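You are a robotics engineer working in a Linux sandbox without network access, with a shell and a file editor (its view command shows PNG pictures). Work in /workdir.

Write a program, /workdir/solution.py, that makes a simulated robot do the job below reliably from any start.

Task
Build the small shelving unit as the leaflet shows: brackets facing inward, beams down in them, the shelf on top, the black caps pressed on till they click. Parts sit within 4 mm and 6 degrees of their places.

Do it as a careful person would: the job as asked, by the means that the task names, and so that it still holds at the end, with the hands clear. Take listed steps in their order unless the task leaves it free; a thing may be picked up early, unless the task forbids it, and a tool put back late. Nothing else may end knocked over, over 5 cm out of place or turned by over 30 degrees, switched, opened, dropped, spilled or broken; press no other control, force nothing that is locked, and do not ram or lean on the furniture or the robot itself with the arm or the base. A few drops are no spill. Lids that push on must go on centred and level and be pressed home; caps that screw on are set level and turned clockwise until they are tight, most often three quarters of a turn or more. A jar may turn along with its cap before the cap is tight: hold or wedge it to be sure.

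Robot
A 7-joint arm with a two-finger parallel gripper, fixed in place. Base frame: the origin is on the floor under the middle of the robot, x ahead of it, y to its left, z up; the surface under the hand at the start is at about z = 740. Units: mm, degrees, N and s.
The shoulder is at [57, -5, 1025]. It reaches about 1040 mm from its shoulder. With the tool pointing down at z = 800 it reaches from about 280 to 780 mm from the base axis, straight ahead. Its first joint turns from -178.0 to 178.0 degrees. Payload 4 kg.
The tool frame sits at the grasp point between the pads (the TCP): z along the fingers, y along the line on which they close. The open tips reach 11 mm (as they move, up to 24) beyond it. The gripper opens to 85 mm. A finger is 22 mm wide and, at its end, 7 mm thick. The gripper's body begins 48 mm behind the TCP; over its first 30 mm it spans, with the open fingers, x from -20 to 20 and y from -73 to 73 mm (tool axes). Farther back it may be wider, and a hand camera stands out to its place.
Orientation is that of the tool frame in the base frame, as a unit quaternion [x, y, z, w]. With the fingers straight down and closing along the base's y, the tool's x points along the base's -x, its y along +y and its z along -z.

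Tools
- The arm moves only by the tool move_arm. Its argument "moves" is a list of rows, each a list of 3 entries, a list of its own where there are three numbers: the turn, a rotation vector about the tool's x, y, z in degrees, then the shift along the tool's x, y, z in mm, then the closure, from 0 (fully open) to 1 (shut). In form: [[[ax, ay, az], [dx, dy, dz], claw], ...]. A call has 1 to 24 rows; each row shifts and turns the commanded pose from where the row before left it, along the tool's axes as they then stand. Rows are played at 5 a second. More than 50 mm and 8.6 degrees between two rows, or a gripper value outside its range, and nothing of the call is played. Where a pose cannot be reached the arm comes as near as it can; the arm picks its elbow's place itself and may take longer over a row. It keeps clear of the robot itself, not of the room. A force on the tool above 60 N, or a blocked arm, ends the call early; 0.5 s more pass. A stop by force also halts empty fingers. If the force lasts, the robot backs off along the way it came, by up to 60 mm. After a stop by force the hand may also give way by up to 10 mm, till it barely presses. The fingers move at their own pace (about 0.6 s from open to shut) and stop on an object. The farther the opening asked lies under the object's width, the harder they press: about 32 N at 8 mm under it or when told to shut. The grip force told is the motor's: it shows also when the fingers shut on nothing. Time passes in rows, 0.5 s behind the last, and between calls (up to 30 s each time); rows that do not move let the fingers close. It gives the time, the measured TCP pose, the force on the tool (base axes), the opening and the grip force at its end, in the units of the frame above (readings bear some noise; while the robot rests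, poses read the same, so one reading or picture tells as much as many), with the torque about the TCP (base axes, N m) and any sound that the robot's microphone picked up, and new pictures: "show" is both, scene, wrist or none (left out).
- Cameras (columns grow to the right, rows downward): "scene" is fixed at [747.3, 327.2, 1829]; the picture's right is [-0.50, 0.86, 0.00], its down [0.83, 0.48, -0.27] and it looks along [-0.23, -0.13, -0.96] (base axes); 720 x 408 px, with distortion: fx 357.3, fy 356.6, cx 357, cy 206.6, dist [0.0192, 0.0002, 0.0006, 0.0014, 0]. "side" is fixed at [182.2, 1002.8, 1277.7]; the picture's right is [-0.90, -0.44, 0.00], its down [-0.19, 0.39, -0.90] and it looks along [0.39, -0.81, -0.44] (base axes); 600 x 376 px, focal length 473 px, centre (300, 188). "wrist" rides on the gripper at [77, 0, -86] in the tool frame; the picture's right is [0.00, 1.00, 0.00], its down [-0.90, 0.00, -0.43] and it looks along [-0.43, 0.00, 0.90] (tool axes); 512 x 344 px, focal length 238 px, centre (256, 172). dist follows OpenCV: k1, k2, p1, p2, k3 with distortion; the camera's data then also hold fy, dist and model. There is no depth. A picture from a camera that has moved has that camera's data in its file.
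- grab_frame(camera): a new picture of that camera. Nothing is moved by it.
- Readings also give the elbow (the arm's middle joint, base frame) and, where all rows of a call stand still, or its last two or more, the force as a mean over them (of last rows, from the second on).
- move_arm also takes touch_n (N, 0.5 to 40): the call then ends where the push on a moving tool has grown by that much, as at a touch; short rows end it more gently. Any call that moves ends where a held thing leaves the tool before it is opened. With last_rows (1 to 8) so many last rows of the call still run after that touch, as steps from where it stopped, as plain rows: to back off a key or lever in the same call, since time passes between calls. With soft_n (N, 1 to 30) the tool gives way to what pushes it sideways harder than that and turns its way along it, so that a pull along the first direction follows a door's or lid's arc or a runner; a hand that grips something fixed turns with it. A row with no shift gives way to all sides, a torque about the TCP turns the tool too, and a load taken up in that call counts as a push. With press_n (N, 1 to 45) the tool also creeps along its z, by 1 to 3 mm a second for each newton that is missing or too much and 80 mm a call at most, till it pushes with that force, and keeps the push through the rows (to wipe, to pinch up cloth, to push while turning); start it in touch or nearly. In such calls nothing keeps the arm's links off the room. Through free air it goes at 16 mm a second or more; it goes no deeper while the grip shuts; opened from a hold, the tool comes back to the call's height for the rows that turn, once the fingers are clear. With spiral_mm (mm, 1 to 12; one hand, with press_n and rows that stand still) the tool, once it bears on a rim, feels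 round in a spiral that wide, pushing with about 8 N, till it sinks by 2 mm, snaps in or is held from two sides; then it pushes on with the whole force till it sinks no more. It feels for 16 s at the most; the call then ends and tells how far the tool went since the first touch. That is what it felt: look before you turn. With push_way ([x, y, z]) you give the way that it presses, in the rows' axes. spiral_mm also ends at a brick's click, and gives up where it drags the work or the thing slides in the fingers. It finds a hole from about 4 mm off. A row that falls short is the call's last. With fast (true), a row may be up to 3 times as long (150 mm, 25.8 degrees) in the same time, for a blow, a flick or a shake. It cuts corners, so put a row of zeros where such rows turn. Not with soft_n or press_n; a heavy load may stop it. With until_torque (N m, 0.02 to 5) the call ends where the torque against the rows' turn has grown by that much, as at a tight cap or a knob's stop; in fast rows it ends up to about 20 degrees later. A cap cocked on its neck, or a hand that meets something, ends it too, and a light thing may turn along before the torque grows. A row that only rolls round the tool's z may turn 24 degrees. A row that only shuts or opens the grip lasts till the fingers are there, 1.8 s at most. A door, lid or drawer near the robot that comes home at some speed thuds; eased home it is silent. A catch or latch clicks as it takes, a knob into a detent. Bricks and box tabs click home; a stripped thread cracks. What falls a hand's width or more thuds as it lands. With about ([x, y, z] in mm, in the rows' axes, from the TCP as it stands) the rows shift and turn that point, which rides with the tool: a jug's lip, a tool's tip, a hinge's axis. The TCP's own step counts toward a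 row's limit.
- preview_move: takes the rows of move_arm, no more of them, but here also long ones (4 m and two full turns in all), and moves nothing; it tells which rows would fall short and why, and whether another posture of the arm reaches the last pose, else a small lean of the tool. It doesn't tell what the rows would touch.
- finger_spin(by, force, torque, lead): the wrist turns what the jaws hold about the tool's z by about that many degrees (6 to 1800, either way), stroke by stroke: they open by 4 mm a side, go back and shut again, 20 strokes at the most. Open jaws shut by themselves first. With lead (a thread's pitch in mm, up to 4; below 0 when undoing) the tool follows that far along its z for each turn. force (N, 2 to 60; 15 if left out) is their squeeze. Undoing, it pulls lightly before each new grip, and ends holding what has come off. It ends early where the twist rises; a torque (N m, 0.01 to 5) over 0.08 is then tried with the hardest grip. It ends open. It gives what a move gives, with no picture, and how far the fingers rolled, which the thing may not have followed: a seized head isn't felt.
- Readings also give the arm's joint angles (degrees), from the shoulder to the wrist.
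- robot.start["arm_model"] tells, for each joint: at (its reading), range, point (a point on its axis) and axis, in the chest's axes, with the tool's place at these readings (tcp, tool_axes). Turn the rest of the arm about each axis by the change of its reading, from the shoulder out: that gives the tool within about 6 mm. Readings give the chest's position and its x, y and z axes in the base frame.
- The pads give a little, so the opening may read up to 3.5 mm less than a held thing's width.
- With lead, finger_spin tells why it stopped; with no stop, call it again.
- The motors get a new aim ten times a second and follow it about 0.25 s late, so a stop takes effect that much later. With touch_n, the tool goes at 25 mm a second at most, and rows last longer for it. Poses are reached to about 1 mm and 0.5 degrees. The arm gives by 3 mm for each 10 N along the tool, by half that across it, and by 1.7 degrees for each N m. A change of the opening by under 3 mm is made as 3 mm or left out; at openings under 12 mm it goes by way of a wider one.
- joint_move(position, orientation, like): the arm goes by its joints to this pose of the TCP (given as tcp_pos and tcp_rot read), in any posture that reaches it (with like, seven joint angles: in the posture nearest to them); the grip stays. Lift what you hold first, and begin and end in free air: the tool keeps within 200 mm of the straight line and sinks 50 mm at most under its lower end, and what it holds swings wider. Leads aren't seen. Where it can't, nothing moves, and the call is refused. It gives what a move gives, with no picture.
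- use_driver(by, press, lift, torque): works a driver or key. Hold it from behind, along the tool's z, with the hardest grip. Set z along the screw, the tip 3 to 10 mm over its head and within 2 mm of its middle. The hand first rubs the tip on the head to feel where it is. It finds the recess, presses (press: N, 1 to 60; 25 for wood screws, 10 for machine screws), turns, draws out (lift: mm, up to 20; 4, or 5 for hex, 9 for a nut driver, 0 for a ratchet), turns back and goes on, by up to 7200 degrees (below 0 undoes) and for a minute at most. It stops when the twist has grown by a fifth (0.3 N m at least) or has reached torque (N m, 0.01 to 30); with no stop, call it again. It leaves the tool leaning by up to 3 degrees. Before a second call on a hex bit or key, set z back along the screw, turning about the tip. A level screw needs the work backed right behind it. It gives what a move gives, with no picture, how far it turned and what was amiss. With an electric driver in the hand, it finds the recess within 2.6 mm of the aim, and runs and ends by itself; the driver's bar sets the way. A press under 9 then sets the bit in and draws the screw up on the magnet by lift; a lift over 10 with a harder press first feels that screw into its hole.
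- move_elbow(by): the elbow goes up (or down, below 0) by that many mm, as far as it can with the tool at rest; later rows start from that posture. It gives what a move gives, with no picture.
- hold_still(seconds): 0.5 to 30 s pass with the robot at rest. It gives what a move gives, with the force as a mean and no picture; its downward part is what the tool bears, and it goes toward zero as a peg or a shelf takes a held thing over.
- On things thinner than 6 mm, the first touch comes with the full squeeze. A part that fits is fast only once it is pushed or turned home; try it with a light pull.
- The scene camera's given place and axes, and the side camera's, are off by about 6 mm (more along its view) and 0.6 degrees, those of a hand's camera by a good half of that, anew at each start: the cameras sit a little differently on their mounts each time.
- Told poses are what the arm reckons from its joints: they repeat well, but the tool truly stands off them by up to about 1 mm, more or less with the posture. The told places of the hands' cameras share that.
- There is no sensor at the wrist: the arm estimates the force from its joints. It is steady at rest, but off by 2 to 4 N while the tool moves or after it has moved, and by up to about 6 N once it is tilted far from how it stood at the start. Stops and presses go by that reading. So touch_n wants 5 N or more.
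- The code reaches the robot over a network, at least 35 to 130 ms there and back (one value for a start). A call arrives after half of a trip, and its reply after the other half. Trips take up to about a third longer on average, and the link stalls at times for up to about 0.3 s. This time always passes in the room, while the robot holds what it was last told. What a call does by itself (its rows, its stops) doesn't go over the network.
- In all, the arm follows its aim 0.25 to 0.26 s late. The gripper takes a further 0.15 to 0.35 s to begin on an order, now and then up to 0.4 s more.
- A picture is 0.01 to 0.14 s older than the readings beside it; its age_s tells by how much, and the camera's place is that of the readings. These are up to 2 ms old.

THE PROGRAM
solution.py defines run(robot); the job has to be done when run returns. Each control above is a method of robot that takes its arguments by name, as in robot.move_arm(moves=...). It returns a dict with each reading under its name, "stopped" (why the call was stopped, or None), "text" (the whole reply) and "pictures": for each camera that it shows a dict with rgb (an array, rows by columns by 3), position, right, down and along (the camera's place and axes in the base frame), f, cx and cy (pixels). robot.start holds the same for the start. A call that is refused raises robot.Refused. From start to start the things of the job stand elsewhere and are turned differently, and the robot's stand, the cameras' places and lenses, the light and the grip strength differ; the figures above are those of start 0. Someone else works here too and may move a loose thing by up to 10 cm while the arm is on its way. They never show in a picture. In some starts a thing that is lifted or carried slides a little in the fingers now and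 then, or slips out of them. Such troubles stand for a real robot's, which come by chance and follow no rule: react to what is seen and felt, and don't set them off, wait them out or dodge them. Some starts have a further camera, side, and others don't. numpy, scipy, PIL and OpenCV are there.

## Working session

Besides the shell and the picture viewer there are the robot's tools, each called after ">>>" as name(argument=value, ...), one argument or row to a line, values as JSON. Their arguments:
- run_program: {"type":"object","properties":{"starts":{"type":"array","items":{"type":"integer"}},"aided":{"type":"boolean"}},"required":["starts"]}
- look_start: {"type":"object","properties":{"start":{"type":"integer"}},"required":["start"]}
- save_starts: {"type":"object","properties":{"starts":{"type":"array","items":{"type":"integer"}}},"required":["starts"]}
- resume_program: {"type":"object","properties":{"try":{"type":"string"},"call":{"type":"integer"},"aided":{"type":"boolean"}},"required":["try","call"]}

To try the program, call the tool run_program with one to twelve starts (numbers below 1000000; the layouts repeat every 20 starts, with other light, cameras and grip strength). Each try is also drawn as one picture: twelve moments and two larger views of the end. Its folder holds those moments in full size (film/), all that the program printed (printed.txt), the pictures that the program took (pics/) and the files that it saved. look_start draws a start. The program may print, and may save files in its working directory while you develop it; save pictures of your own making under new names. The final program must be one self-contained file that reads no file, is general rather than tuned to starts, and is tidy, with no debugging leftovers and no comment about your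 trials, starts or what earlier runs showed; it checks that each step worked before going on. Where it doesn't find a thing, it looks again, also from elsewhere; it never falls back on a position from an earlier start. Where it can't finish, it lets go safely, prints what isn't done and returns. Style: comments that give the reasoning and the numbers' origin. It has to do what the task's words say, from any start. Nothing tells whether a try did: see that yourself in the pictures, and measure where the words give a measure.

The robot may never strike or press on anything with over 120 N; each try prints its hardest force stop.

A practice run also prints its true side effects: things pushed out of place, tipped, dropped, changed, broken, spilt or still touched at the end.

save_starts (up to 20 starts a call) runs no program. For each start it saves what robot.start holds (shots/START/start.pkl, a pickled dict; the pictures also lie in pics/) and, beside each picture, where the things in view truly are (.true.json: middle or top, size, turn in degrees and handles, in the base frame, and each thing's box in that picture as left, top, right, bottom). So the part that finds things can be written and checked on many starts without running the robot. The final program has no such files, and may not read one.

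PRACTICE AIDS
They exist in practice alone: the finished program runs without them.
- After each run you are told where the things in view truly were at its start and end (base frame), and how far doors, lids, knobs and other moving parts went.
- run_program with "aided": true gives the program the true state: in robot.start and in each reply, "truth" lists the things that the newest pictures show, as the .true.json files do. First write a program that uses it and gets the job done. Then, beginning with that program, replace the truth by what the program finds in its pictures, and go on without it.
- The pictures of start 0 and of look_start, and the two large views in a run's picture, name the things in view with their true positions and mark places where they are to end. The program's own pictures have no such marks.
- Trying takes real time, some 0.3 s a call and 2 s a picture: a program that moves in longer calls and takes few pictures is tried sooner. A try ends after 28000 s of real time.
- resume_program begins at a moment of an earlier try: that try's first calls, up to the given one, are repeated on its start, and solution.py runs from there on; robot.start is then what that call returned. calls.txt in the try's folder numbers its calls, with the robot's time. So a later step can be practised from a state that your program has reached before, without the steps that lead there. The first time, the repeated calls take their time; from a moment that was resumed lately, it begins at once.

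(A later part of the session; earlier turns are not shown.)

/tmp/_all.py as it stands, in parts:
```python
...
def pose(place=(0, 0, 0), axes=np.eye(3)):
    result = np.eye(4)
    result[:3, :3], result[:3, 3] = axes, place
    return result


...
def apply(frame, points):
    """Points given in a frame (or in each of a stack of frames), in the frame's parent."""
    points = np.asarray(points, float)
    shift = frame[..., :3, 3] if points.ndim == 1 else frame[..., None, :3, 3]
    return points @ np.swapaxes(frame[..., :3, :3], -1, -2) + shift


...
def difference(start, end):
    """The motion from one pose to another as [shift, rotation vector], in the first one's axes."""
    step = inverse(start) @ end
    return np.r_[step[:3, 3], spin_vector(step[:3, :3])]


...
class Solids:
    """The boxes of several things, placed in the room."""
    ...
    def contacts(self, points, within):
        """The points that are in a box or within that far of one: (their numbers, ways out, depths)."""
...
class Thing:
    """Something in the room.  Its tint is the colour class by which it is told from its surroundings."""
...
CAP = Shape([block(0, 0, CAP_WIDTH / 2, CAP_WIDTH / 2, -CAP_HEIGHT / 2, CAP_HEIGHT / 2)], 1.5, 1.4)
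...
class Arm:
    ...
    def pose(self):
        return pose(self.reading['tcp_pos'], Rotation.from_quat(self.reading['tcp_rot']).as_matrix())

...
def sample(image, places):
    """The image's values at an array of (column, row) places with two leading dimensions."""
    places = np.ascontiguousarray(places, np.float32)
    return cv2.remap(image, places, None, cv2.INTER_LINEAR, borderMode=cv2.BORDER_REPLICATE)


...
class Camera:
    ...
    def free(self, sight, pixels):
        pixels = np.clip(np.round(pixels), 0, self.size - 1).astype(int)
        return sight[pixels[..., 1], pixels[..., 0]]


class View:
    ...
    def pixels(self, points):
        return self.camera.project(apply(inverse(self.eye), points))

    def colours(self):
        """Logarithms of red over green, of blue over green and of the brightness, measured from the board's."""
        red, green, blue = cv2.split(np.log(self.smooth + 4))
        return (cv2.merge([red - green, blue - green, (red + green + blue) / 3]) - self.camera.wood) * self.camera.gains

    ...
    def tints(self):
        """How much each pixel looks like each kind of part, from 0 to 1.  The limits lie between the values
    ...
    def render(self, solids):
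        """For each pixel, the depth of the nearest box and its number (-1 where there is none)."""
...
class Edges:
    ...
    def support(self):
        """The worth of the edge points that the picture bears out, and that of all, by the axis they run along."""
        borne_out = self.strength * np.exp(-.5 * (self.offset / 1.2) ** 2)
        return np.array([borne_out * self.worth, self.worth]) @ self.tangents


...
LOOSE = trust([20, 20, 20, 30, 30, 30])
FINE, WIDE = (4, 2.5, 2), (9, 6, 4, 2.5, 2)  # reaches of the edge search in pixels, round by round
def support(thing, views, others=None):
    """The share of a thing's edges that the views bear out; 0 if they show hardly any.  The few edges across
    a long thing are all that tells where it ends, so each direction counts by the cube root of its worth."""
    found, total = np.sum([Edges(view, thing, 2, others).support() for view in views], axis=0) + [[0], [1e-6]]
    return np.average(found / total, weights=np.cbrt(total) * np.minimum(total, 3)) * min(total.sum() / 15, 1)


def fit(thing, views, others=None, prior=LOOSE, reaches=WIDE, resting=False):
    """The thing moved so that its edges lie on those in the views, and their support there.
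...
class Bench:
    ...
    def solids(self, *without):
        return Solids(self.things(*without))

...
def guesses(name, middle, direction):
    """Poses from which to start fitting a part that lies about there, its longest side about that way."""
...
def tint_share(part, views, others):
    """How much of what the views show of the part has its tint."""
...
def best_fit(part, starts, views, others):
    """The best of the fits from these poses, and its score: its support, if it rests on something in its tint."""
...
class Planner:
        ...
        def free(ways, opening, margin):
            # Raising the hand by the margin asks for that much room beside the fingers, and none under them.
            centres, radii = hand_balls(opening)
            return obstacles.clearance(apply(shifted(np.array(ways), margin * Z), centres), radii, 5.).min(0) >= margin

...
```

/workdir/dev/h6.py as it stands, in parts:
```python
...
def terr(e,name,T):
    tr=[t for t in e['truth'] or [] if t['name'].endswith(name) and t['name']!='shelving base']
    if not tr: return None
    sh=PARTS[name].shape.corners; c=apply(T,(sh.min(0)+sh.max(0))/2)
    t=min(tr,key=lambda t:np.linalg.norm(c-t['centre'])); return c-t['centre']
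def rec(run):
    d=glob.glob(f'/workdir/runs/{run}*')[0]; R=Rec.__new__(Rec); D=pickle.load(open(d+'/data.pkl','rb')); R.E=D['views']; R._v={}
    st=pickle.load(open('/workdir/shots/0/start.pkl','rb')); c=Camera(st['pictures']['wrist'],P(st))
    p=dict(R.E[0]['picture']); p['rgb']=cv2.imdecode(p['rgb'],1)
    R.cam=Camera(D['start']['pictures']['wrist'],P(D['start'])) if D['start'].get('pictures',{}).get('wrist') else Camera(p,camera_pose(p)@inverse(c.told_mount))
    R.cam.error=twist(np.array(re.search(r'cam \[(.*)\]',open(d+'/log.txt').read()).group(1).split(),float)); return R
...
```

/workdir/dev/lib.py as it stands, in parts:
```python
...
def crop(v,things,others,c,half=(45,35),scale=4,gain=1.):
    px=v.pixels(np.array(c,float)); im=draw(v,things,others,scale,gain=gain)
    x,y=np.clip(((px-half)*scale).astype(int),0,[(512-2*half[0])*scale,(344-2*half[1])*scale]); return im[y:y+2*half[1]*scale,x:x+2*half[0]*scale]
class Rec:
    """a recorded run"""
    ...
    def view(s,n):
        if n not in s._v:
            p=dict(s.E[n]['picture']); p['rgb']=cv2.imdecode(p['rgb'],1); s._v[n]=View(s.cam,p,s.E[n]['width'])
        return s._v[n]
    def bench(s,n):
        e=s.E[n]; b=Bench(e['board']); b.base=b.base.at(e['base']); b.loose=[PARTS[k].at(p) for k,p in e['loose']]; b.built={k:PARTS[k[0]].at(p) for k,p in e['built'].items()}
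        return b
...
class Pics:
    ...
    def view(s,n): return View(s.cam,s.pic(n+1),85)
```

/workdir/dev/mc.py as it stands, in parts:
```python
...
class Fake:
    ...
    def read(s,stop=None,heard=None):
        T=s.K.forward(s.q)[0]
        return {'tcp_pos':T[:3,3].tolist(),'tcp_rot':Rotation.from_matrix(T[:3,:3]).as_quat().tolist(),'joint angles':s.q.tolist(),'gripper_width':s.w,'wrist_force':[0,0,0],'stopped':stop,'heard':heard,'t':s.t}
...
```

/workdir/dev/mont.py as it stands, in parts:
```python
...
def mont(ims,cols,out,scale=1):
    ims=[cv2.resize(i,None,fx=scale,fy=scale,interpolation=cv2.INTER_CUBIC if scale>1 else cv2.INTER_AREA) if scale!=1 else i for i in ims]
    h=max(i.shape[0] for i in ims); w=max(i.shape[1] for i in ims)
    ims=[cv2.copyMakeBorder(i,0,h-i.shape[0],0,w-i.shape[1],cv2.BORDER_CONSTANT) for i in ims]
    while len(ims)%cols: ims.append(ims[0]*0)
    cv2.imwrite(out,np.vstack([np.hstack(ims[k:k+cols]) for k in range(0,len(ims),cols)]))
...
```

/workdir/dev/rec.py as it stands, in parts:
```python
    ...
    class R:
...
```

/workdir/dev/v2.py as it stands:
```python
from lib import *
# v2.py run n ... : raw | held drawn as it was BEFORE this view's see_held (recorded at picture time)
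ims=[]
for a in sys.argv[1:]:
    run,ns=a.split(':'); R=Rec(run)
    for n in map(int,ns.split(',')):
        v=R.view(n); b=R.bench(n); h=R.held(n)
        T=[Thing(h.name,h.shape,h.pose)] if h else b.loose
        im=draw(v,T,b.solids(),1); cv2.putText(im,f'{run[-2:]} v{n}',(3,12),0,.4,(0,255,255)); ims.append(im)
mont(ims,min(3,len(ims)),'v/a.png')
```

>>> run_program(
  starts=[410,411,413,414,415,416,417,419],
  aided=true,
)

```text
start 410: the program ran to its end; ended at 1350 s after 757 calls; force stops 0; side effects: none; picture: runs/029_start410/film.png
truly, at the start (base frame, mm): shelving post middle [664.0, -135.0, 829.0], turned -90.0 degrees; shelving post middle [664.0, -191.0, 829.0], turned -90.0 degrees; shelving post middle [664.0, -247.0, 829.0], turned -90.0 degrees; shelving post middle [664.0, -303.0, 829.0], turned -90.0 degrees; long beam middle [627.0, -269.0, 760.0], turned -91.0 degrees; long beam middle [714.0, -328.0, 746.0], turned -90.0 degrees; short beam middle [428.0, -129.0, 760.0], turned -170.0 degrees; short beam middle [417.0, -77.0, 759.0], turned 178.0 degrees; steel shelf middle [613.0, 330.0, 776.0], turned -90.0 degrees; post cap middle [571.0, 472.0, 753.0], turned -162.0 degrees; post cap middle [452.0, 397.0, 757.0], turned -72.0 degrees; post cap middle [387.0, 160.0, 748.0], turned 97.0 degrees; post cap middle [495.0, 255.0, 757.0], turned -43.0 degrees
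truly, at the end (base frame, mm): shelving post middle [619.0, 165.0, 837.0], turned 180.0 degrees; shelving post middle [507.0, 165.0, 837.0], turned -90.0 degrees; shelving post middle [620.0, -44.0, 837.0], turned 90.0 degrees; shelving post middle [507.0, -44.0, 837.0], turned 0.0 degrees; long beam middle [625.0, 60.0, 872.0], turned -90.0 degrees; long beam middle [502.0, 60.0, 872.0], turned 90.0 degrees; short beam middle [563.0, -50.0, 872.0], turned 180.0 degrees; short beam middle [563.0, 170.0, 872.0], turned -180.0 degrees; steel shelf middle [564.0, 59.0, 896.0], turned -90.0 degrees; post cap middle [501.0, -49.0, 917.0], turned 0.0 degrees; post cap middle [625.0, -50.0, 917.0], turned -90.0 degrees; post cap middle [625.0, 170.0, 917.0], turned -180.0 degrees; post cap middle [501.0, 170.0, 917.0], turned 90.0 degrees; shelving base middle [563.0, 60.0, 766.0], turned -90.0 degrees; shelving kit board middle [563.0, 60.0, 751.0], turned -90.0 degrees
The unit is built.

start 411: the program ran to its end; ended at 1341 s after 775 calls; force stops 0; side effects: none; picture: runs/029_start411/film.png
truly, at the start (base frame, mm): shelving post middle [714.0, -35.0, 829.0], turned -90.0 degrees; shelving post middle [714.0, -91.0, 829.0], turned -90.0 degrees; shelving post middle [714.0, -147.0, 829.0], turned -90.0 degrees; shelving post middle [714.0, -203.0, 829.0], turned -90.0 degrees; long beam middle [638.0, -115.0, 760.0], turned -90.0 degrees; long beam middle [665.0, -131.0, 760.0], turned -91.0 degrees; short beam middle [568.0, -41.0, 760.0], turned -150.0 degrees; short beam middle [509.0, -209.0, 760.0], turned -17.0 degrees; steel shelf middle [663.0, 430.0, 776.0], turned -90.0 degrees; post cap middle [510.0, 596.0, 748.0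], turned 91.0 degrees; post cap middle [528.0, 506.0, 757.0], turned 126.0 degrees; post cap middle [476.0, 237.0, 757.0], turned -84.0 degrees; post cap middle [440.0, 187.0, 748.0], turned 164.0 degrees; shelving base middle [613.0, 160.0, 766.0], turned -90.0 degrees; shelving kit board middle [613.0, 160.0, 751.0], turned -90.0 degrees
truly, at the end (base frame, mm): shelving post middle [670.0, 265.0, 837.0], turned -180.0 degrees; shelving post middle [556.0, 265.0, 837.0], turned -90.0 degrees; shelving post middle [669.0, 56.0, 837.0], turned 90.0 degrees; shelving post middle [557.0, 55.0, 837.0], turned 0.0 degrees; long beam middle [675.0, 160.0, 872.0], turned -90.0 degrees; long beam middle [551.0, 160.0, 872.0], turned -90.0 degrees; short beam middle [613.0, 270.0, 872.0], turned 180.0 degrees; short beam middle [613.0, 50.0, 872.0], turned 0.0 degrees; steel shelf middle [613.0, 160.0, 896.0], turned -90.0 degrees; post cap middle [551.0, 50.0, 917.0], turned 0.0 degrees; post cap middle [675.0, 50.0, 917.0], turned 90.0 degrees; post cap middle [675.0, 270.0, 917.0], turned -90.0 degrees; post cap middle [551.0, 271.0, 917.0], turned 90.0 degrees; shelving base middle [613.0, 160.0, 766.0], turned -90.0 degrees; shelving kit board middle [613.0, 160.0, 751.0], turned -90.0 degrees
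truly, parts that move: gift box right front ear turns from 90 (shut) to 0 (open) degrees: -0 at the start, -0 to -0 on the way, -0 at the end
Trying anew: the cap is not where it was.
The unit is built.

start 413: the program ran to its end; ended at 1807 s after 1041 calls; force stops 0; side effects: none; picture: runs/029_start413/film.png
truly, at the start (base frame, mm): shelving post middle [614.0, -135.0, 829.0], turned -90.0 degrees; shelving post middle [614.0, -191.0, 829.0], turned -90.0 degrees; shelving post middle [614.0, -247.0, 829.0], turned -90.0 degrees; shelving post middle [614.0, -303.0, 829.0], turned -90.0 degrees; long beam middle [538.0, -215.0, 760.0], turned -90.0 degrees; long beam middle [491.0, -215.0, 760.0], turned -90.0 degrees; short beam middle [445.0, -215.0, 760.0], turned -90.0 degrees; short beam middle [396.0, -113.0, 760.0], turned 33.0 degrees; steel shelf middle [563.0, 330.0, 776.0], turned -90.0 degrees; post cap middle [426.0, 319.0, 757.0], turned -177.0 degrees; post cap middle [471.0, 470.0, 753.0], turned 174.0 degrees; post cap middle [395.0, 169.0, 757.0], turned 43.0 degrees; post cap middle [383.0, 399.0, 757.0], turned -66.0 degrees; shelving base middle [513.0, 60.0, 766.0], turned -90.0 degrees; shelving kit board middle [513.0, 60.0, 751.0], turned -90.0 degrees
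truly, at the end (base frame, mm): shelving post middle [569.0, 165.0, 837.0], turned 180.0 degrees; shelving post middle [457.0, 165.0, 837.0], turned -90.0 degrees; shelving post middle [569.0, -44.0, 837.0], turned 90.0 degrees; shelving post middle [456.0, -44.0, 837.0], turned 0.0 degrees; long beam middle [575.0, 60.0, 872.0], turned 90.0 degrees; long beam middle [451.0, 60.0, 872.0], turned -90.0 degrees; short beam middle [513.0, -50.0, 872.0], turned 180.0 degrees; short beam middle [513.0, 170.0, 872.0], turned 0.0 degrees; steel shelf middle [513.0, 60.0, 896.0], turned -90.0 degrees; post cap middle [575.0, 170.0, 917.0], turned 90.0 degrees; post cap middle [451.0, -50.0, 917.0], turned 0.0 degrees; post cap middle [451.0, 170.0, 917.0], turned 90.0 degrees; post cap middle [575.0, -50.0, 917.0], turned 180.0 degrees; shelving base middle [513.0, 60.0, 766.0], turned -90.0 degrees; shelving kit board middle [513.0, 60.0, 751.0], turned -90.0 degrees
Trying anew: stopped in row 8: the held thing left the tool.
Trying anew: the short beam is not where it was.
Trying anew: the fingers did not get hold of the cap.
Trying anew: the cap is not where it was.
Trying anew: the cap is not where it was.
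Trying anew: the cap is not where it was.
Trying anew: stopped in row 3: the held thing left the tool.
Trying anew: stopped in row 3: the held thing left the tool.
Trying anew: the held thing left the tool.
The unit is built.

start 414: the program ran to its end; ended at 961 s after 599 calls; force stops 0; side effects: none; picture: runs/029_start414/film.png
truly, at the start (base frame, mm): shelving post middle [714.0, -35.0, 829.0], turned -90.0 degrees; shelving post middle [714.0, -91.0, 829.0], turned -90.0 degrees; shelving post middle [714.0, -147.0, 829.0], turned -90.0 degrees; shelving post middle [714.0, -203.0, 829.0], turned -90.0 degrees; long beam middle [661.0, -147.0, 760.0], turned -87.0 degrees; long beam middle [591.0, -115.0, 760.0], turned -90.0 degrees; short beam middle [526.0, -31.0, 760.0], turned 90.0 degrees; short beam middle [502.0, -206.0, 760.0], turned 73.0 degrees; steel shelf middle [663.0, 430.0, 776.0], turned -90.0 degrees; post cap middle [549.0, 494.0, 757.0], turned 88.0 degrees; post cap middle [659.0, 595.0, 748.0], turned -20.0 degrees; post cap middle [517.0, 374.0, 757.0], turned 21.0 degrees; post cap middle [464.0, 364.0, 754.0], turned -39.0 degrees; shelving base middle [613.0, 160.0, 766.0], turned -90.0 degrees; shelving kit board middle [613.0, 160.0, 751.0], turned -90.0 degrees
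truly, at the end (base frame, mm): shelving post middle [669.0, 265.0, 837.0], turned 180.0 degrees; shelving post middle [557.0, 265.0, 837.0], turned -90.0 degrees; shelving post middle [669.0, 56.0, 837.0], turned 90.0 degrees; shelving post middle [557.0, 56.0, 837.0], turned 0.0 degrees; long beam middle [552.0, 160.0, 872.0], turned 90.0 degrees; long beam middle [674.0, 160.0, 872.0], turned -90.0 degrees; short beam middle [613.0, 271.0, 872.0], turned -180.0 degrees; short beam middle [613.0, 50.0, 872.0], turned 0.0 degrees; steel shelf middle [614.0, 160.0, 896.0], turned -90.0 degrees; post cap middle [675.0, 270.0, 917.0], turned 90.0 degrees; post cap middle [551.0, 50.0, 917.0], turned 0.0 degrees; post cap middle [551.0, 270.0, 917.0], turned -90.0 degrees; post cap middle [675.0, 51.0, 917.0], turned 0.0 degrees; shelving base middle [613.0, 160.0, 766.0], turned -90.0 degrees; shelving kit board middle [613.0, 160.0, 751.0], turned -90.0 degrees
truly, parts that move: gift box right side turns from 90 (shut) to 0 (open) degrees: 0 at the start, 0 to 0 on the way, 0 at the end
The unit is built.

start 415: the program ran to its end; ended at 1116 s after 615 calls; force stops 0; side effects: none; picture: runs/029_start415/film.png
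truly, at the start (base frame, mm): shelving post middle [664.0, -185.0, 829.0], turned -90.0 degrees; shelving post middle [664.0, -241.0, 829.0], turned -90.0 degrees; shelving post middle [664.0, -297.0, 829.0], turned -90.0 degrees; shelving post middle [664.0, -353.0, 829.0], turned -90.0 degrees; long beam middle [588.0, -265.0, 760.0], turned -90.0 degrees; long beam middle [541.0, -265.0, 760.0], turned -90.0 degrees; short beam middle [480.0, -369.0, 760.0], turned 89.0 degrees; short beam middle [441.0, -212.0, 760.0], turned -8.0 degrees; steel shelf middle [613.0, 280.0, 776.0], turned -90.0 degrees; post cap middle [451.0, 407.0, 757.0], turned 140.0 degrees; post cap middle [452.0, 305.0, 757.0], turned -137.0 degrees; post cap middle [435.0, 39.0, 757.0], turned -101.0 degrees; post cap middle [677.0, 42.0, 757.0], turned 101.0 degrees; shelving base middle [563.0, 10.0, 766.0], turned -90.0 degrees; shelving kit board middle [563.0, 10.0, 751.0], turned -90.0 degrees
truly, at the end (base frame, mm): shelving post middle [620.0, 115.0, 837.0], turned 180.0 degrees; shelving post middle [506.0, 114.0, 837.0], turned -90.0 degrees; shelving post middle [620.0, -94.0, 837.0], turned 90.0 degrees; shelving post middle [507.0, -94.0, 837.0], turned 0.0 degrees; long beam middle [501.0, 10.0, 872.0], turned -90.0 degrees; long beam middle [625.0, 10.0, 872.0], turned -90.0 degrees; short beam middle [563.0, -99.0, 872.0], turned 180.0 degrees; short beam middle [563.0, 120.0, 872.0], turned 0.0 degrees; steel shelf middle [563.0, 11.0, 896.0], turned -90.0 degrees; post cap middle [625.0, -99.0, 917.0], turned -180.0 degrees; post cap middle [501.0, 120.0, 917.0], turned 90.0 degrees; post cap middle [625.0, 120.0, 917.0], turned 0.0 degrees; post cap middle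 [501.0, -99.0, 917.0], turned 180.0 degrees; shelving base middle [563.0, 10.0, 766.0], turned -90.0 degrees; shelving kit board middle [563.0, 10.0, 751.0], turned -90.0 degrees
The unit is built.

start 416: the program ran to its end; ended at 1125 s after 629 calls; force stops 0; side effects: none; picture: runs/029_start416/film.png
truly, at the start (base frame, mm): shelving post middle [664.0, -185.0, 829.0], turned -90.0 degrees; shelving post middle [664.0, -241.0, 829.0], turned -90.0 degrees; shelving post middle [664.0, -297.0, 829.0], turned -90.0 degrees; shelving post middle [664.0, -353.0, 829.0], turned -90.0 degrees; long beam middle [588.0, -265.0, 760.0], turned -90.0 degrees; long beam middle [541.0, -265.0, 760.0], turned -90.0 degrees; short beam middle [711.0, -101.0, 759.0], turned -133.0 degrees; short beam middle [437.0, -215.0, 760.0], turned -162.0 degrees; steel shelf middle [613.0, 280.0, 776.0], turned -90.0 degrees; post cap middle [574.0, 416.0, 755.0], turned 33.0 degrees; post cap middle [469.0, 296.0, 757.0], turned 91.0 degrees; post cap middle [417.0, 66.0, 755.0], turned -38.0 degrees; post cap middle [675.0, 126.0, 757.0], turned -116.0 degrees
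truly, at the end (base frame, mm): shelving post middle [620.0, 115.0, 837.0], turned -180.0 degrees; shelving post middle [507.0, 115.0, 837.0], turned -90.0 degrees; shelving post middle [619.0, -94.0, 837.0], turned 90.0 degrees; shelving post middle [506.0, -94.0, 837.0], turned 0.0 degrees; long beam middle [501.0, 10.0, 872.0], turned -90.0 degrees; long beam middle [625.0, 10.0, 872.0], turned -90.0 degrees; short beam middle [563.0, 120.0, 872.0], turned 0.0 degrees; short beam middle [563.0, -100.0, 872.0], turned 180.0 degrees; steel shelf middle [564.0, 10.0, 896.0], turned -90.0 degrees; post cap middle [501.0, -100.0, 917.0], turned 90.0 degrees; post cap middle [625.0, -100.0, 917.0], turned -179.0 degrees; post cap middle [625.0, 120.0, 917.0], turned 0.0 degrees; post cap middle [501.0, 120.0, 917.0], turned -180.0 degrees; shelving base middle [563.0, 10.0, 766.0], turned -90.0 degrees; shelving kit board middle [563.0, 10.0, 751.0], turned -90.0 degrees
The unit is built.

start 417: the program ran to its end; ended at 1149 s after 655 calls; force stops 0; side effects: none; picture: runs/029_start417/film.png
truly, at the start (base frame, mm): shelving post middle [664.0, -135.0, 829.0], turned -90.0 degrees; shelving post middle [664.0, -191.0, 829.0], turned -90.0 degrees; shelving post middle [664.0, -247.0, 829.0], turned -90.0 degrees; shelving post middle [664.0, -303.0, 829.0], turned -90.0 degrees; long beam middle [588.0, -215.0, 760.0], turned -90.0 degrees; long beam middle [541.0, -215.0, 760.0], turned -90.0 degrees; short beam middle [495.0, -215.0, 760.0], turned -90.0 degrees; short beam middle [470.0, -327.0, 760.0], turned -1.0 degrees; steel shelf middle [613.0, 330.0, 776.0], turned -90.0 degrees; post cap middle [513.0, 439.0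, 757.0], turned 28.0 degrees; post cap middle [448.0, 421.0, 757.0], turned 65.0 degrees; post cap middle [437.0, 314.0, 757.0], turned 39.0 degrees; post cap middle [692.0, 81.0, 757.0], turned -12.0 degrees; shelving base middle [563.0, 60.0, 766.0], turned -90.0 degrees; shelving kit board middle [563.0, 60.0, 751.0], turned -90.0 degrees
truly, at the end (base frame, mm): shelving post middle [619.0, 165.0, 837.0], turned -180.0 degrees; shelving post middle [507.0, 165.0, 837.0], turned -90.0 degrees; shelving post middle [619.0, -44.0, 837.0], turned 90.0 degrees; shelving post middle [507.0, -45.0, 837.0], turned 0.0 degrees; long beam middle [502.0, 60.0, 872.0], turned -90.0 degrees; long beam middle [625.0, 60.0, 872.0], turned -90.0 degrees; short beam middle [563.0, 170.0, 872.0], turned 0.0 degrees; short beam middle [563.0, -50.0, 872.0], turned 0.0 degrees; steel shelf middle [564.0, 60.0, 896.0], turned 90.0 degrees; post cap middle [501.0, -50.0, 917.0], turned 180.0 degrees; post cap middle [625.0, -49.0, 917.0], turned 0.0 degrees; post cap middle [501.0, 170.0, 917.0], turned -90.0 degrees; post cap middle [625.0, 170.0, 917.0], turned 91.0 degrees; shelving base middle [563.0, 60.0, 766.0], turned -90.0 degrees; shelving kit board middle [563.0, 60.0, 751.0], turned -90.0 degrees
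Trying anew: stopped in row 3: the held thing left the tool.
The unit is built.

start 419: the program ran to its end; ended at 975 s after 594 calls; force stops 0; side effects: none; picture: runs/029_start419/film.png
truly, at the start (base frame, mm): shelving post middle [614.0, -235.0, 829.0], turned -90.0 degrees; shelving post middle [614.0, -291.0, 829.0], turned -90.0 degrees; shelving post middle [614.0, -347.0, 829.0], turned -90.0 degrees; shelving post middle [614.0, -403.0, 829.0], turned -90.0 degrees; long beam middle [538.0, -315.0, 760.0], turned -90.0 degrees; long beam middle [491.0, -315.0, 760.0], turned -90.0 degrees; short beam middle [421.0, -422.0, 760.0], turned -22.0 degrees; short beam middle [363.0, -275.0, 758.0], turned -120.0 degrees; steel shelf middle [563.0, 230.0, 776.0], turned -90.0 degrees; post cap middle [430.0, 393.0, 748.0], turned 71.0 degrees; post cap middle [431.0, 295.0, 757.0], turned -81.0 degrees; post cap middle [386.0, 180.0, 757.0], turned -177.0 degrees; post cap middle [382.0, -47.0, 757.0], turned -56.0 degrees; shelving base middle [513.0, -40.0, 766.0], turned -90.0 degrees; shelving kit board middle [513.0, -40.0, 751.0], turned -90.0 degrees
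truly, at the end (base frame, mm): shelving post middle [570.0, 65.0, 837.0], turned 180.0 degrees; shelving post middle [457.0, 65.0, 837.0], turned -90.0 degrees; shelving post middle [569.0, -144.0, 837.0], turned 90.0 degrees; shelving post middle [457.0, -145.0, 837.0], turned 0.0 degrees; long beam middle [452.0, -40.0, 872.0], turned -90.0 degrees; long beam middle [575.0, -40.0, 872.0], turned -90.0 degrees; short beam middle [513.0, -150.0, 872.0], turned -180.0 degrees; short beam middle [513.0, 70.0, 872.0], turned 180.0 degrees; steel shelf middle [514.0, -40.0, 896.0], turned -90.0 degrees; post cap middle [451.0, -150.0, 917.0], turned -90.0 degrees; post cap middle [575.0, -149.0, 917.0], turned -90.0 degrees; post cap middle [451.0, 70.0, 917.0], turned 90.0 degrees; post cap middle [575.0, 70.0, 917.0], turned 180.0 degrees; shelving base middle [513.0, -40.0, 766.0], turned -90.0 degrees; shelving kit board middle [513.0, -40.0, 751.0], turned -90.0 degrees
truly, parts that move: gift box right side turns from 90 (shut) to 0 (open) degrees: 0 at the start, 0 to 0 on the way, 0 at the end
The unit is built.
```

```bash
cd /workdir; cat dev/tr.sh; grep -n "== \|! step\|inspect cap\|survey" runs/029_start413/log.txt | awk -F: '$1>150' | cut -c1-230 | tail -62
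```

```text
#!/bin/bash
# tr.sh run [before] [after]: context of each trouble
for d in runs/$1*; do echo "## $d $(tail -1 $d/log.txt)"; grep -v "check (\|let go\|free hand$\|audit$\|as much as was\|hollow side" $d/log.txt | grep -B${2:-4} -A${3:-0} "! step\|REFUSED\|logerr\|! free_hand\|Traceback" | sed -E 's/ +/ /g; s/\[ /[/g; s/ \]/]/g; s/-0\. /0 /g; s/([0-9])\.([] ])/\1\2/g; s/ #[0-9]+ / /; s/ F \[[^]]*\]//' | cut -c1-${4:-175}; done
165: 980.5 #532 v132 == cap 
168:1005.5 #542 v134   inspect cap 0.78 [-118.4  109.2    8. ] x[0.73 0.68 0.  ] z[-0. -0.  1.] | err [ 0.1 -0.6  1.1] tilt 0 yaw 43.0
172:1019.0 #551 v135   ! step the fingers did not get hold of the cap
176:1057.1 #568 v139 == cap 
179:1066.2 #574 v141   inspect cap 0.66 [-86.7 258.8   8. ] x[ 0.06 -1.   -0.  ] z[-0. -0.  1.] | err [ 0.7 -1.   1.1] tilt 0 yaw -177.0
192:1108.4 #603 v146 == cap 
194:1117.1 #609 v148   ! step the cap is not where it was
197:1120.5 #610 v148 == cap 
200:1127.6 #616 v150   inspect cap 0.79 [-75.8 196.8   8. ] x[-0.73  0.68  0.  ] z[-0. -0.  1.] | err [ 0.7 -0.   1.1] tilt 0 yaw 47.0
215:1157.9 #644 v156 == cap 
217:1165.8 #650 v158   ! step the cap is not where it was
220:1211.7 #679 v167 survey [('cap', -118, 109, 8), ('cap', -130, 339, 8)] missing {}
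221:1211.7 #679 v167 == cap 
224:1222.1 #685 v169   inspect cap 0.70 [-130.   339.2    8. ] x[ 0.4  -0.91 -0.  ] z[-0. -0.  1.] | err [ 0.4 -0.6  1.1] tilt 0 yaw -66.0
239:1257.0 #714 v175 == cap 
241:1266.3 #720 v177   ! step the cap is not where it was
244:1324.8 #750 v186 survey [('cap', -43, 410, 4)] missing {}
245:1324.8 #750 v186 == cap 
247:1334.6 #756 v188   inspect cap 0.42 [-42.  409.7   3.9] x[ 0.1   0.9  -0.43] z[0.02 0.43 0.9 ] | err [ 0.4 -1.1  0.9] tilt 29 yaw 175.0
258:1373.0 #785 v195   inspect cap 0.40 [-115.8  330.8    8. ] x[-1.   -0.02 -0.  ] z[-0. -0.  1.] | err [-0.3 -1.   1.1] tilt 0 yaw -180.0
264:1400.2 #798 v197   ! step stopped in row 3: the held thing left the tool
267:1451.1 #827 v206 survey [('cap', -116, 330, 8)] missing {}
268:1451.1 #827 v206 == cap 
271:1461.6 #833 v208   inspect cap 0.74 [-115.1  330.     8. ] x[1.   0.01 0.  ] z[-0. -0.  1.] | err [ 1.4 -0.8  1.1] tilt 0 yaw -179.0
279:1476.1 #845 v211   ! step stopped in row 3: the held thing left the tool
282:1538.7 #876 v220 survey [('cap', -117, 331, 8)] missing {}
283:1538.7 #876 v220 == cap 
286:1548.7 #882 v222   inspect cap 0.60 [-117.6  331.6    8. ] x[-0.01  1.    0.  ] z[-0. -0.  1.] | err [-0.1 -0.2  1.1] tilt 0 yaw -179.0
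293:1569.6 #895 v225   ! step the held thing left the tool
296:1621.2 #924 v234 survey [('cap', -111, 172, 8)] missing {}
297:1621.2 #924 v234 == cap 
300:1634.6 #932 v236   inspect cap 0.72 [-110.8  171.9    8. ] x[-0.66  0.75  0.  ] z[ 0.  0. -1.] | err [-0.3 -0.9  1.1] tilt 180 yaw 131.0
308:1695.6 #965 v243   inspect cap 0.73 [-114.4  268.9   12.5] x[0. 1. 0.] z[ 1. -0.  0.] | err [ 0.1 -0.9  1.6] tilt 90 yaw 0.0
318:1730.3 #992 v250   inspect cap 0.76 [-113.4  270.9    8. ] x[-0.51 -0.86 -0.  ] z[-0. -0.  1.] | err [ 1.1 -0.9  1.1] tilt 0 yaw 149.0
```

```bash
cd /workdir; sed -n '165,175p;192,197p;215,220p;239,244p' runs/029_start413/log.txt | cut -c1-260; grep -n "survey" runs/029_start413/log.txt | head -5 | cut -c1-500; bash dev/tr.sh 029_start411 6 4 230; python3 dev/v2.py 029_start413:132,133,134,135,146,147 
```

```text
 980.5 #532 v132 == cap 
1005.5 #542 v134     hollow side 1 (up 1.0): 0.017
1005.5 #542 v134     hollow side 1 (up 1.0): 0.025
1005.5 #542 v134   inspect cap 0.78 [-118.4  109.2    8. ] x[0.73 0.68 0.  ] z[-0. -0.  1.] | err [ 0.1 -0.6  1.1] tilt 0 yaw 43.0
1005.5 #542 v134   plan ('cap', 0) lean 15>14 c2.0 open+22/22 grip [ 0.   5.3 19.8] 
1009.6 #545 v135   confirm [ 0.  0.  0.  0. -0.  0.] last view [67. 75.] | err [ 0.2 -0.6  1.1] tilt 0 yaw 43.0
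1015.1 #548 v135   let go
1019.0 #551 v135   ! step the fingers did not get hold of the cap
1019.0 #551 v135 free hand
1020.8 #552 v135 audit
1057.1 #568 v139   check ('shelf', 0) [0.73] | err [ 0.5 -0.9  1.2] tilt 0 yaw -90.0
1108.4 #603 v146 == cap 
1117.1 #609 v148   ! inspect the cap is not where it was
1117.1 #609 v148   ! step the cap is not where it was
1117.1 #609 v148 free hand
1120.5 #610 v148 audit
1120.5 #610 v148 == cap 
1157.9 #644 v156 == cap 
1165.8 #650 v158   ! inspect the cap is not where it was
1165.8 #650 v158   ! step the cap is not where it was
1165.8 #650 v158 free hand
1169.2 #651 v158 audit
1211.7 #679 v167 survey [('cap', -118, 109, 8), ('cap', -130, 339, 8)] missing {}
1257.0 #714 v175 == cap 
1266.3 #720 v177   ! inspect the cap is not where it was
1266.3 #720 v177   ! step the cap is not where it was
1266.3 #720 v177 free hand
1268.2 #721 v177 audit
1324.8 #750 v186 survey [('cap', -43, 410, 4)] missing {}
1:  73.5 #47 v15 survey [('post', 95, -190, 80), ('post', 95, -246, 80), ('post', 95, -302, 80), ('post', 95, -358, 80), ('shelf', 50, 270, 14), ('long ', -22, -275, 11), ('long ', 25, -275, 11), ('short', -117, -173, 11), ('short', -68, -275, 11), ('cap', -87, 259, 8), ('cap', -118, 109, 8), ('cap', -130, 339, 8), ('cap', -43, 409, 4)] missing {}
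77: 535.6 #282 v71 survey [('shelf', 50, 270, 14), ('long ', 25, -275, 11), ('short', -117, -173, 11), ('short', -68, -275, 11), ('cap', -87, 259, 8), ('cap', -118, 109, 8), ('cap', -130, 339, 8), ('cap', -43, 409, 4), ('long ', -53, -277, 15)] missing {}
220:1211.7 #679 v167 survey [('cap', -118, 109, 8), ('cap', -130, 339, 8)] missing {}
244:1324.8 #750 v186 survey [('cap', -43, 410, 4)] missing {}
267:1451.1 #827 v206 survey [('cap', -116, 330, 8)] missing {}
## runs/029_start411 1340.8 #775 v186 end cpu 110
 807.1 v115 held 0.78 moved [-0.1 0 0 0 0 -0] w 24.8 | err [-1.1 0.5 1.1] tilt 0 yaw -90.0
 807.1 v115 press from z 938.4
 811.1 v115 robot: snap w 24.8
 812.6 v115 pressed 1 z 937.0
 816.1 v115 == cap 
 824.9 v117 ! inspect the cap is not where it was
 824.9 v117 ! step the cap is not where it was
 890.9 v126 survey [('cap', -85, 346, 8), ('cap', -103, 436, -1), ('cap', -194, 93, -1)] missing {}
 890.9 v126 == cap 
 915.0 v128 inspect cap 0.77 [-193.9 93.4 -1] x[-0.26 -0.96 0] z[0 0 -1] | err [-0.4 0.7 0.7] tilt 180 yaw 165.0
 915.0 v128 plan None lean 44>44 c6.8 open+22/22 grip [0 16.6 -16.6] [-115 -450 3.5] x[0.5 -0.87 0] z[-0.87 -0.5 -0]
```

View /workdir/v/a.png

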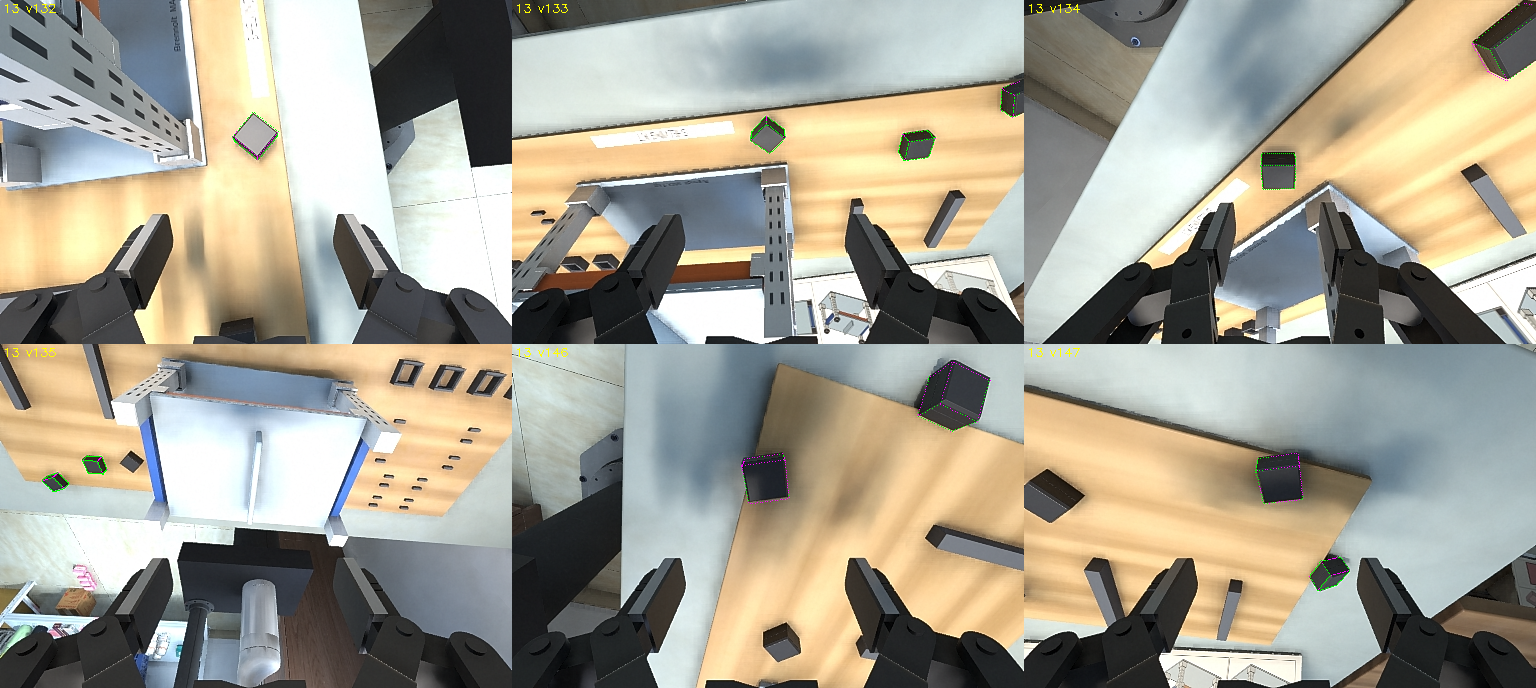

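```bash
cd /workdir/dev; cat > i2.py <<'E'
import sys
args=sys.argv[1:]; sys.argv=['h6.py','/tmp/x.pkl']
exec(open('h6.py').read())
ims=[]
for a in args:
    run,n=a.split(':'); n=int(n); R=Rec(run); R.cam.error=rec(run).cam.error
    V=[R.view(n),R.view(n+1)]; b=R.bench(n)
    part=min((t for t in b.loose if t.name=='cap'),key=lambda t:np.linalg.norm(V[0].pixels(t.pose[:3,3])-[256,135]))
    oth=b.solids(part); f,s=best_fit(part,[part.pose]+guesses('cap',part.pose[:3,3],X),V,oth)
    g,sh=fit(part,V,oth,LOOSE,FINE,resting=True)
    print(a,'score %.2f'%s,'plain fit %.2f'%sh,'tint %.2f'%tint_share(g,V,oth),difference(part.pose,g.pose),'plain no tint %.2f'%support(Thing('c',CAP,g.pose),V,oth),terr(R.E[n+1],'cap',g.pose), 'depth',oth.contacts(apply(g.pose,CAP.skin),5.)[2].max())
    for v in V:
        ims.append(crop(v,[g],oth,g.pose[:3,3],(60,45),3))
        px=v.pixels(g.pose[:3,3]).astype(int); t=cv2.cvtColor((v.tints['black']*255).astype('u1'),cv2.COLOR_GRAY2BGR)
        x,y=np.clip(px-[60,45],0,[512-120,344-90]); ims.append(cv2.resize(t[y:y+90,x:x+120],None,fx=3,fy=3))
mont(ims,4,'/workdir/v/a.png')
E
python3 i2.py 029_start413:146 029_start413:156 029_start413:175 029_start411:115
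```

```text
029_start413:146 score 0.17 plain fit 0.36 tint 0.31 [ 0.98  0.32  0.    0.02  0.01 -0.33] plain no tint 0.75 [-0.29 -0.27  1.07] depth 0.004251643487165779
029_start413:156 score 0.13 plain fit 0.39 tint 0.25 [-0.23  0.3   0.17 -0.11 -0.2   0.45] plain no tint 0.80 [-0.37 -0.93  0.87] depth 0.08924656595330926
029_start413:175 score 0.00 plain fit 0.00 tint 0.00 [ 0.46  0.64 -0.   -0.01  0.01 -0.22] plain no tint 0.03 [ -55.94   -0.78 -158.86] depth 2.1772927301100253e-06
029_start411:115 score 0.00 plain fit 0.00 tint 0.00 [ 0.73  1.17  0.   -0.   -0.01  0.82] plain no tint 0.04 [ 20.17 -64.45   0.67] depth 1.682772645317243e-05
```

View /workdir/v/a.png

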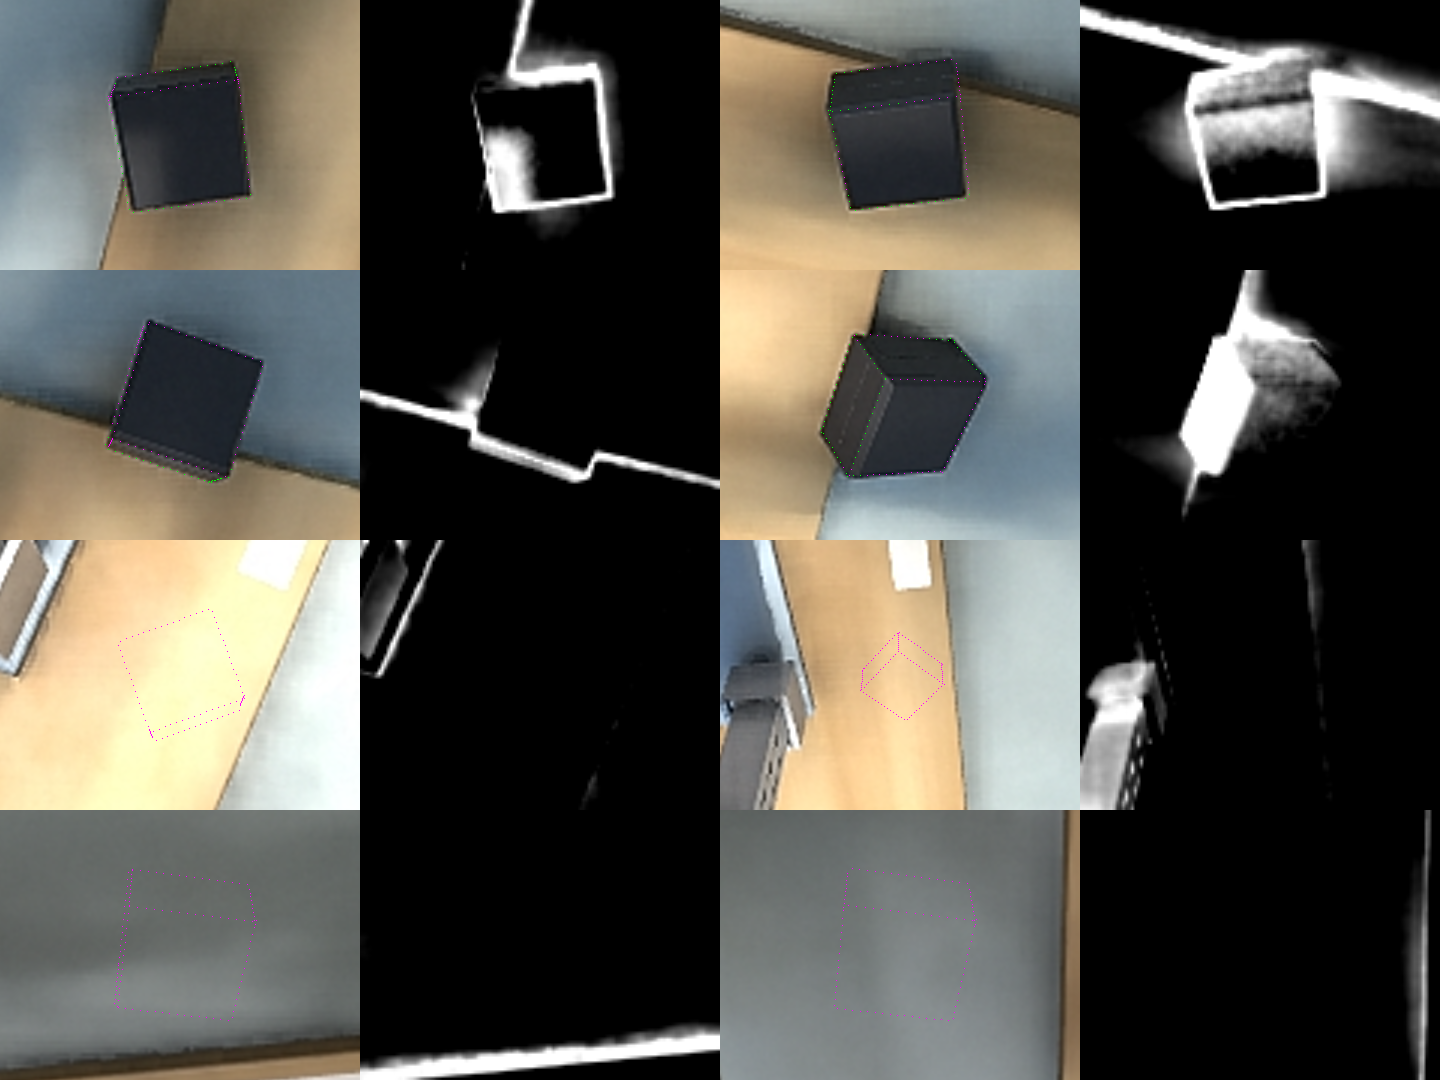

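```bash
cd /workdir/dev; cat > c5.py <<'E'
import sys
args=sys.argv[1:]; sys.argv=['h6.py','/tmp/x.pkl']
exec(open('h6.py').read())
for run in args:
    try: R=Rec(run); R.cam.error=rec(run).cam.error
    except Exception as e: print(run,e); continue
    out={'cap':[],'short beam':[],'shelf':[]}
    for n,e in enumerate(R.E[:-1]):
        if 'inspect' not in e['caller'] or e['held']: continue
        m=n
        while m<len(R.E)-1 and 'inspect' in R.E[m]['caller']: m+=1
        b=R.bench(m); v=R.view(n); R._v={}
        c=[t for t in b.loose if t.name in out and np.linalg.norm(v.pixels(t.pose[:3,3])-[256,135])<25]
        if not c: continue
        part=c[0]; oth=b.solids(part)
        if support(Thing('c',part.shape,part.pose),[v],oth)<.35: continue
        d,o=v.render(Solids([part])); m=cv2.erode((o>=0).astype('u1')*v.sight,np.ones((5,5)))>0
        col=v.colours()[m]
        out[part.name].append(np.percentile(col[:,1]-col[:,0],[25,75]))
    print(run,'gain %.2f'%R.cam.gains[0],*['%s lo %.2f med %.2f hi %.2f |'%(k[:5],np.min(np.array(x)[:,0]),np.median(x),np.max(np.array(x)[:,1])) for k,x in out.items() if x],flush=True)
E
(python3 c5.py $(cd ../runs; ls -d 022_* 021_start20 021_start35 021_start36) > /tmp/c5a &  python3 c5.py $(cd ../runs; ls -d 024_* 029_*) > /tmp/c5b; wait); cat /tmp/c5a /tmp/c5b
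```

```text
021_start20 gain 0.96 cap lo 0.36 med 0.58 hi 0.68 | short lo 1.16 med 1.27 hi 1.51 | shelf lo 0.61 med 0.64 hi 0.70 |
021_start35 gain 0.95 cap lo 0.35 med 0.53 hi 0.65 | short lo 1.10 med 1.34 hi 1.57 | shelf lo 0.62 med 0.64 hi 0.66 |
021_start36 gain 1.11 cap lo 0.30 med 0.56 hi 0.65 | short lo 0.91 med 1.35 hi 1.67 | shelf lo 0.62 med 0.66 hi 0.69 |
022_start33 gain 1.06 cap lo 0.38 med 0.49 hi 0.60 | short lo 0.85 med 1.19 hi 1.34 | shelf lo 0.61 med 0.64 hi 0.67 |
022_start34 gain 0.97 cap lo 0.34 med 0.54 hi 0.78 | short lo 0.79 med 1.21 hi 1.57 | shelf lo 0.62 med 0.64 hi 0.68 |
022_start38 gain 1.00 cap lo 0.37 med 0.59 hi 0.72 | short lo 0.78 med 1.12 hi 1.40 | shelf lo 0.61 med 0.64 hi 0.68 |
022_start39 gain 1.03 cap lo 0.41 med 0.51 hi 0.86 | short lo 1.02 med 1.43 hi 1.63 | shelf lo 0.61 med 0.65 hi 0.75 |
022_start42 gain 1.06 cap lo 0.42 med 0.53 hi 0.65 | short lo 0.85 med 1.14 hi 1.49 | shelf lo 0.61 med 0.64 hi 0.69 |
022_start43 gain 0.90 cap lo 0.35 med 0.57 hi 0.68 | short lo 0.89 med 1.39 hi 1.63 | shelf lo 0.62 med 0.64 hi 0.66 |
022_start49 gain 0.98 cap lo 0.38 med 0.48 hi 0.76 | short lo 0.75 med 1.05 hi 1.40 | shelf lo 0.61 med 0.64 hi 0.73 |
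022_start51 gain 0.98 cap lo 0.30 med 0.56 hi 0.67 | short lo 0.86 med 1.14 hi 1.50 | shelf lo 0.61 med 0.66 hi 0.71 |
024_start303 gain 0.98 cap lo 0.38 med 0.49 hi 0.67 | short lo 0.84 med 1.23 hi 1.69 | shelf lo 0.61 med 0.63 hi 0.69 |
024_start304 gain 0.98 cap lo 0.35 med 0.51 hi 0.71 | short lo 0.55 med 1.25 hi 1.55 | shelf lo 0.61 med 0.64 hi 0.70 |
024_start305 gain 0.92 cap lo 0.32 med 0.53 hi 0.60 | short lo 0.90 med 1.24 hi 1.49 | shelf lo 0.63 med 0.64 hi 0.66 |
024_start306 gain 1.18 cap lo 0.29 med 0.67 hi 0.83 | short lo 1.05 med 1.30 hi 1.94 | shelf lo 0.67 med 0.70 hi 0.79 |
024_start308 gain 0.93 cap lo 0.10 med 0.50 hi 0.65 | short lo 0.98 med 1.22 hi 1.63 | shelf lo 0.61 med 0.63 hi 0.67 |
024_start309 gain 1.08 cap lo 0.40 med 0.50 hi 0.70 | short lo 0.81 med 1.33 hi 1.64 | shelf lo 0.61 med 0.66 hi 0.73 |
024_start320 gain 0.97 cap lo 0.41 med 0.54 hi 0.65 | short lo 1.15 med 1.39 hi 1.60 | shelf lo 0.61 med 0.64 hi 0.66 |
024_start42 gain 1.05 cap lo 0.39 med 0.53 hi 0.61 | short lo 0.82 med 1.15 hi 1.49 | shelf lo 0.61 med 0.64 hi 0.69 |
029_start410 gain 0.96 cap lo 0.42 med 0.55 hi 0.76 | short lo 1.01 med 1.38 hi 1.54 | shelf lo 0.63 med 0.63 hi 0.64 |
029_start411 gain 1.00 cap lo 0.09 med 0.52 hi 0.68 | short lo 0.83 med 1.11 hi 1.34 | shelf lo 0.61 med 0.63 hi 0.63 |
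029_start413 gain 1.56 cap lo 0.23 med 0.68 hi 1.06 | short lo 1.07 med 1.62 hi 1.93 | shelf lo 0.62 med 0.77 hi 1.00 |
029_start414 gain 0.86 cap lo 0.32 med 0.54 hi 0.68 | short lo 0.98 med 1.19 hi 1.50 | shelf lo 0.62 med 0.63 hi 0.66 |
029_start415 gain 0.99 cap lo 0.43 med 0.50 hi 0.80 | short lo 0.93 med 1.20 hi 1.55 | shelf lo 0.62 med 0.65 hi 0.68 |
029_start416 gain 1.02 cap lo 0.21 med 0.54 hi 0.79 | short lo 0.82 med 1.23 hi 1.50 | shelf lo 0.62 med 0.63 hi 0.65 |
029_start417 gain 1.00 cap lo 0.34 med 0.49 hi 0.69 | short lo 0.87 med 1.22 hi 1.35 | shelf lo 0.61 med 0.63 hi 0.68 |
029_start419 gain 1.20 cap lo 0.44 med 0.66 hi 0.77 | short lo 1.30 med 1.55 hi 1.67 | shelf lo 0.67 med 0.71 hi 0.81 |
```

```bash
cd /workdir/dev; cat > c6.py <<'E'
import sys
args=sys.argv[1:]; sys.argv=['h6.py','/tmp/x.pkl']
exec(open('h6.py').read())
for run in args:
    R=rec(run); cal=[n for n,e in enumerate(R.E) if 'get_bearings' in e['caller'] and '_overview' not in e['caller']][-9:]
    V=[R.view(n) for n in cal]; B=R.E[cal[-1]]['base']
    def col(xs,ys,V):
        p=apply(B,[(x,y,0) for x in xs for y in ys]); out=[]
        for v in V:
            px=v.pixels(p); ok=v.camera.free(v.sight,px); out.append(sample(v.smooth,px[None])[0][ok])
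        return np.concatenate(out)
    w=col((-110,-95,95,110),range(-140,141,20),V[:5]); p=col((-40,0,40),range(-80,81,20),V[:5])
    f=lambda c:np.log(c[:,2]+4)-np.log(c[:,0]+4)
    def dark(c,q=.25): m=c.max(1); return c[m<=np.quantile(m,q)]
    pn=col((-40,0,40),range(-80,81,20),V[5:]); wn=col((-110,-95,95,110),range(-140,141,20),V[5:])
    print(run,np.median(w,0).round(),np.median(p,0).round(),'gain %.2f'%(.62/(np.median(f(p))-np.median(f(w)))),'dark %.2f'%(.62/(np.median(f(dark(p)))-np.median(f(dark(w))))),'near',np.median(pn,0).round(),'%.2f'%(.62/(np.median(f(pn))-np.median(f(wn)))),'wood %.2f dark %.2f near %.2f'%(np.median(f(w)),np.median(f(dark(w))),np.median(f(wn))),flush=True)
E
python3 c6.py $(cd ../runs; ls -d 024_* 029_* 021_start36 022_start42)
```

```text
Traceback (most recent call last):
  File "/workdir/dev/c6.py", line 6, in <module>
    V=[R.view(n) for n in cal]; B=R.E[cal[-1]]['base']
                                      ~~~^^^^
IndexError: list index out of range
```

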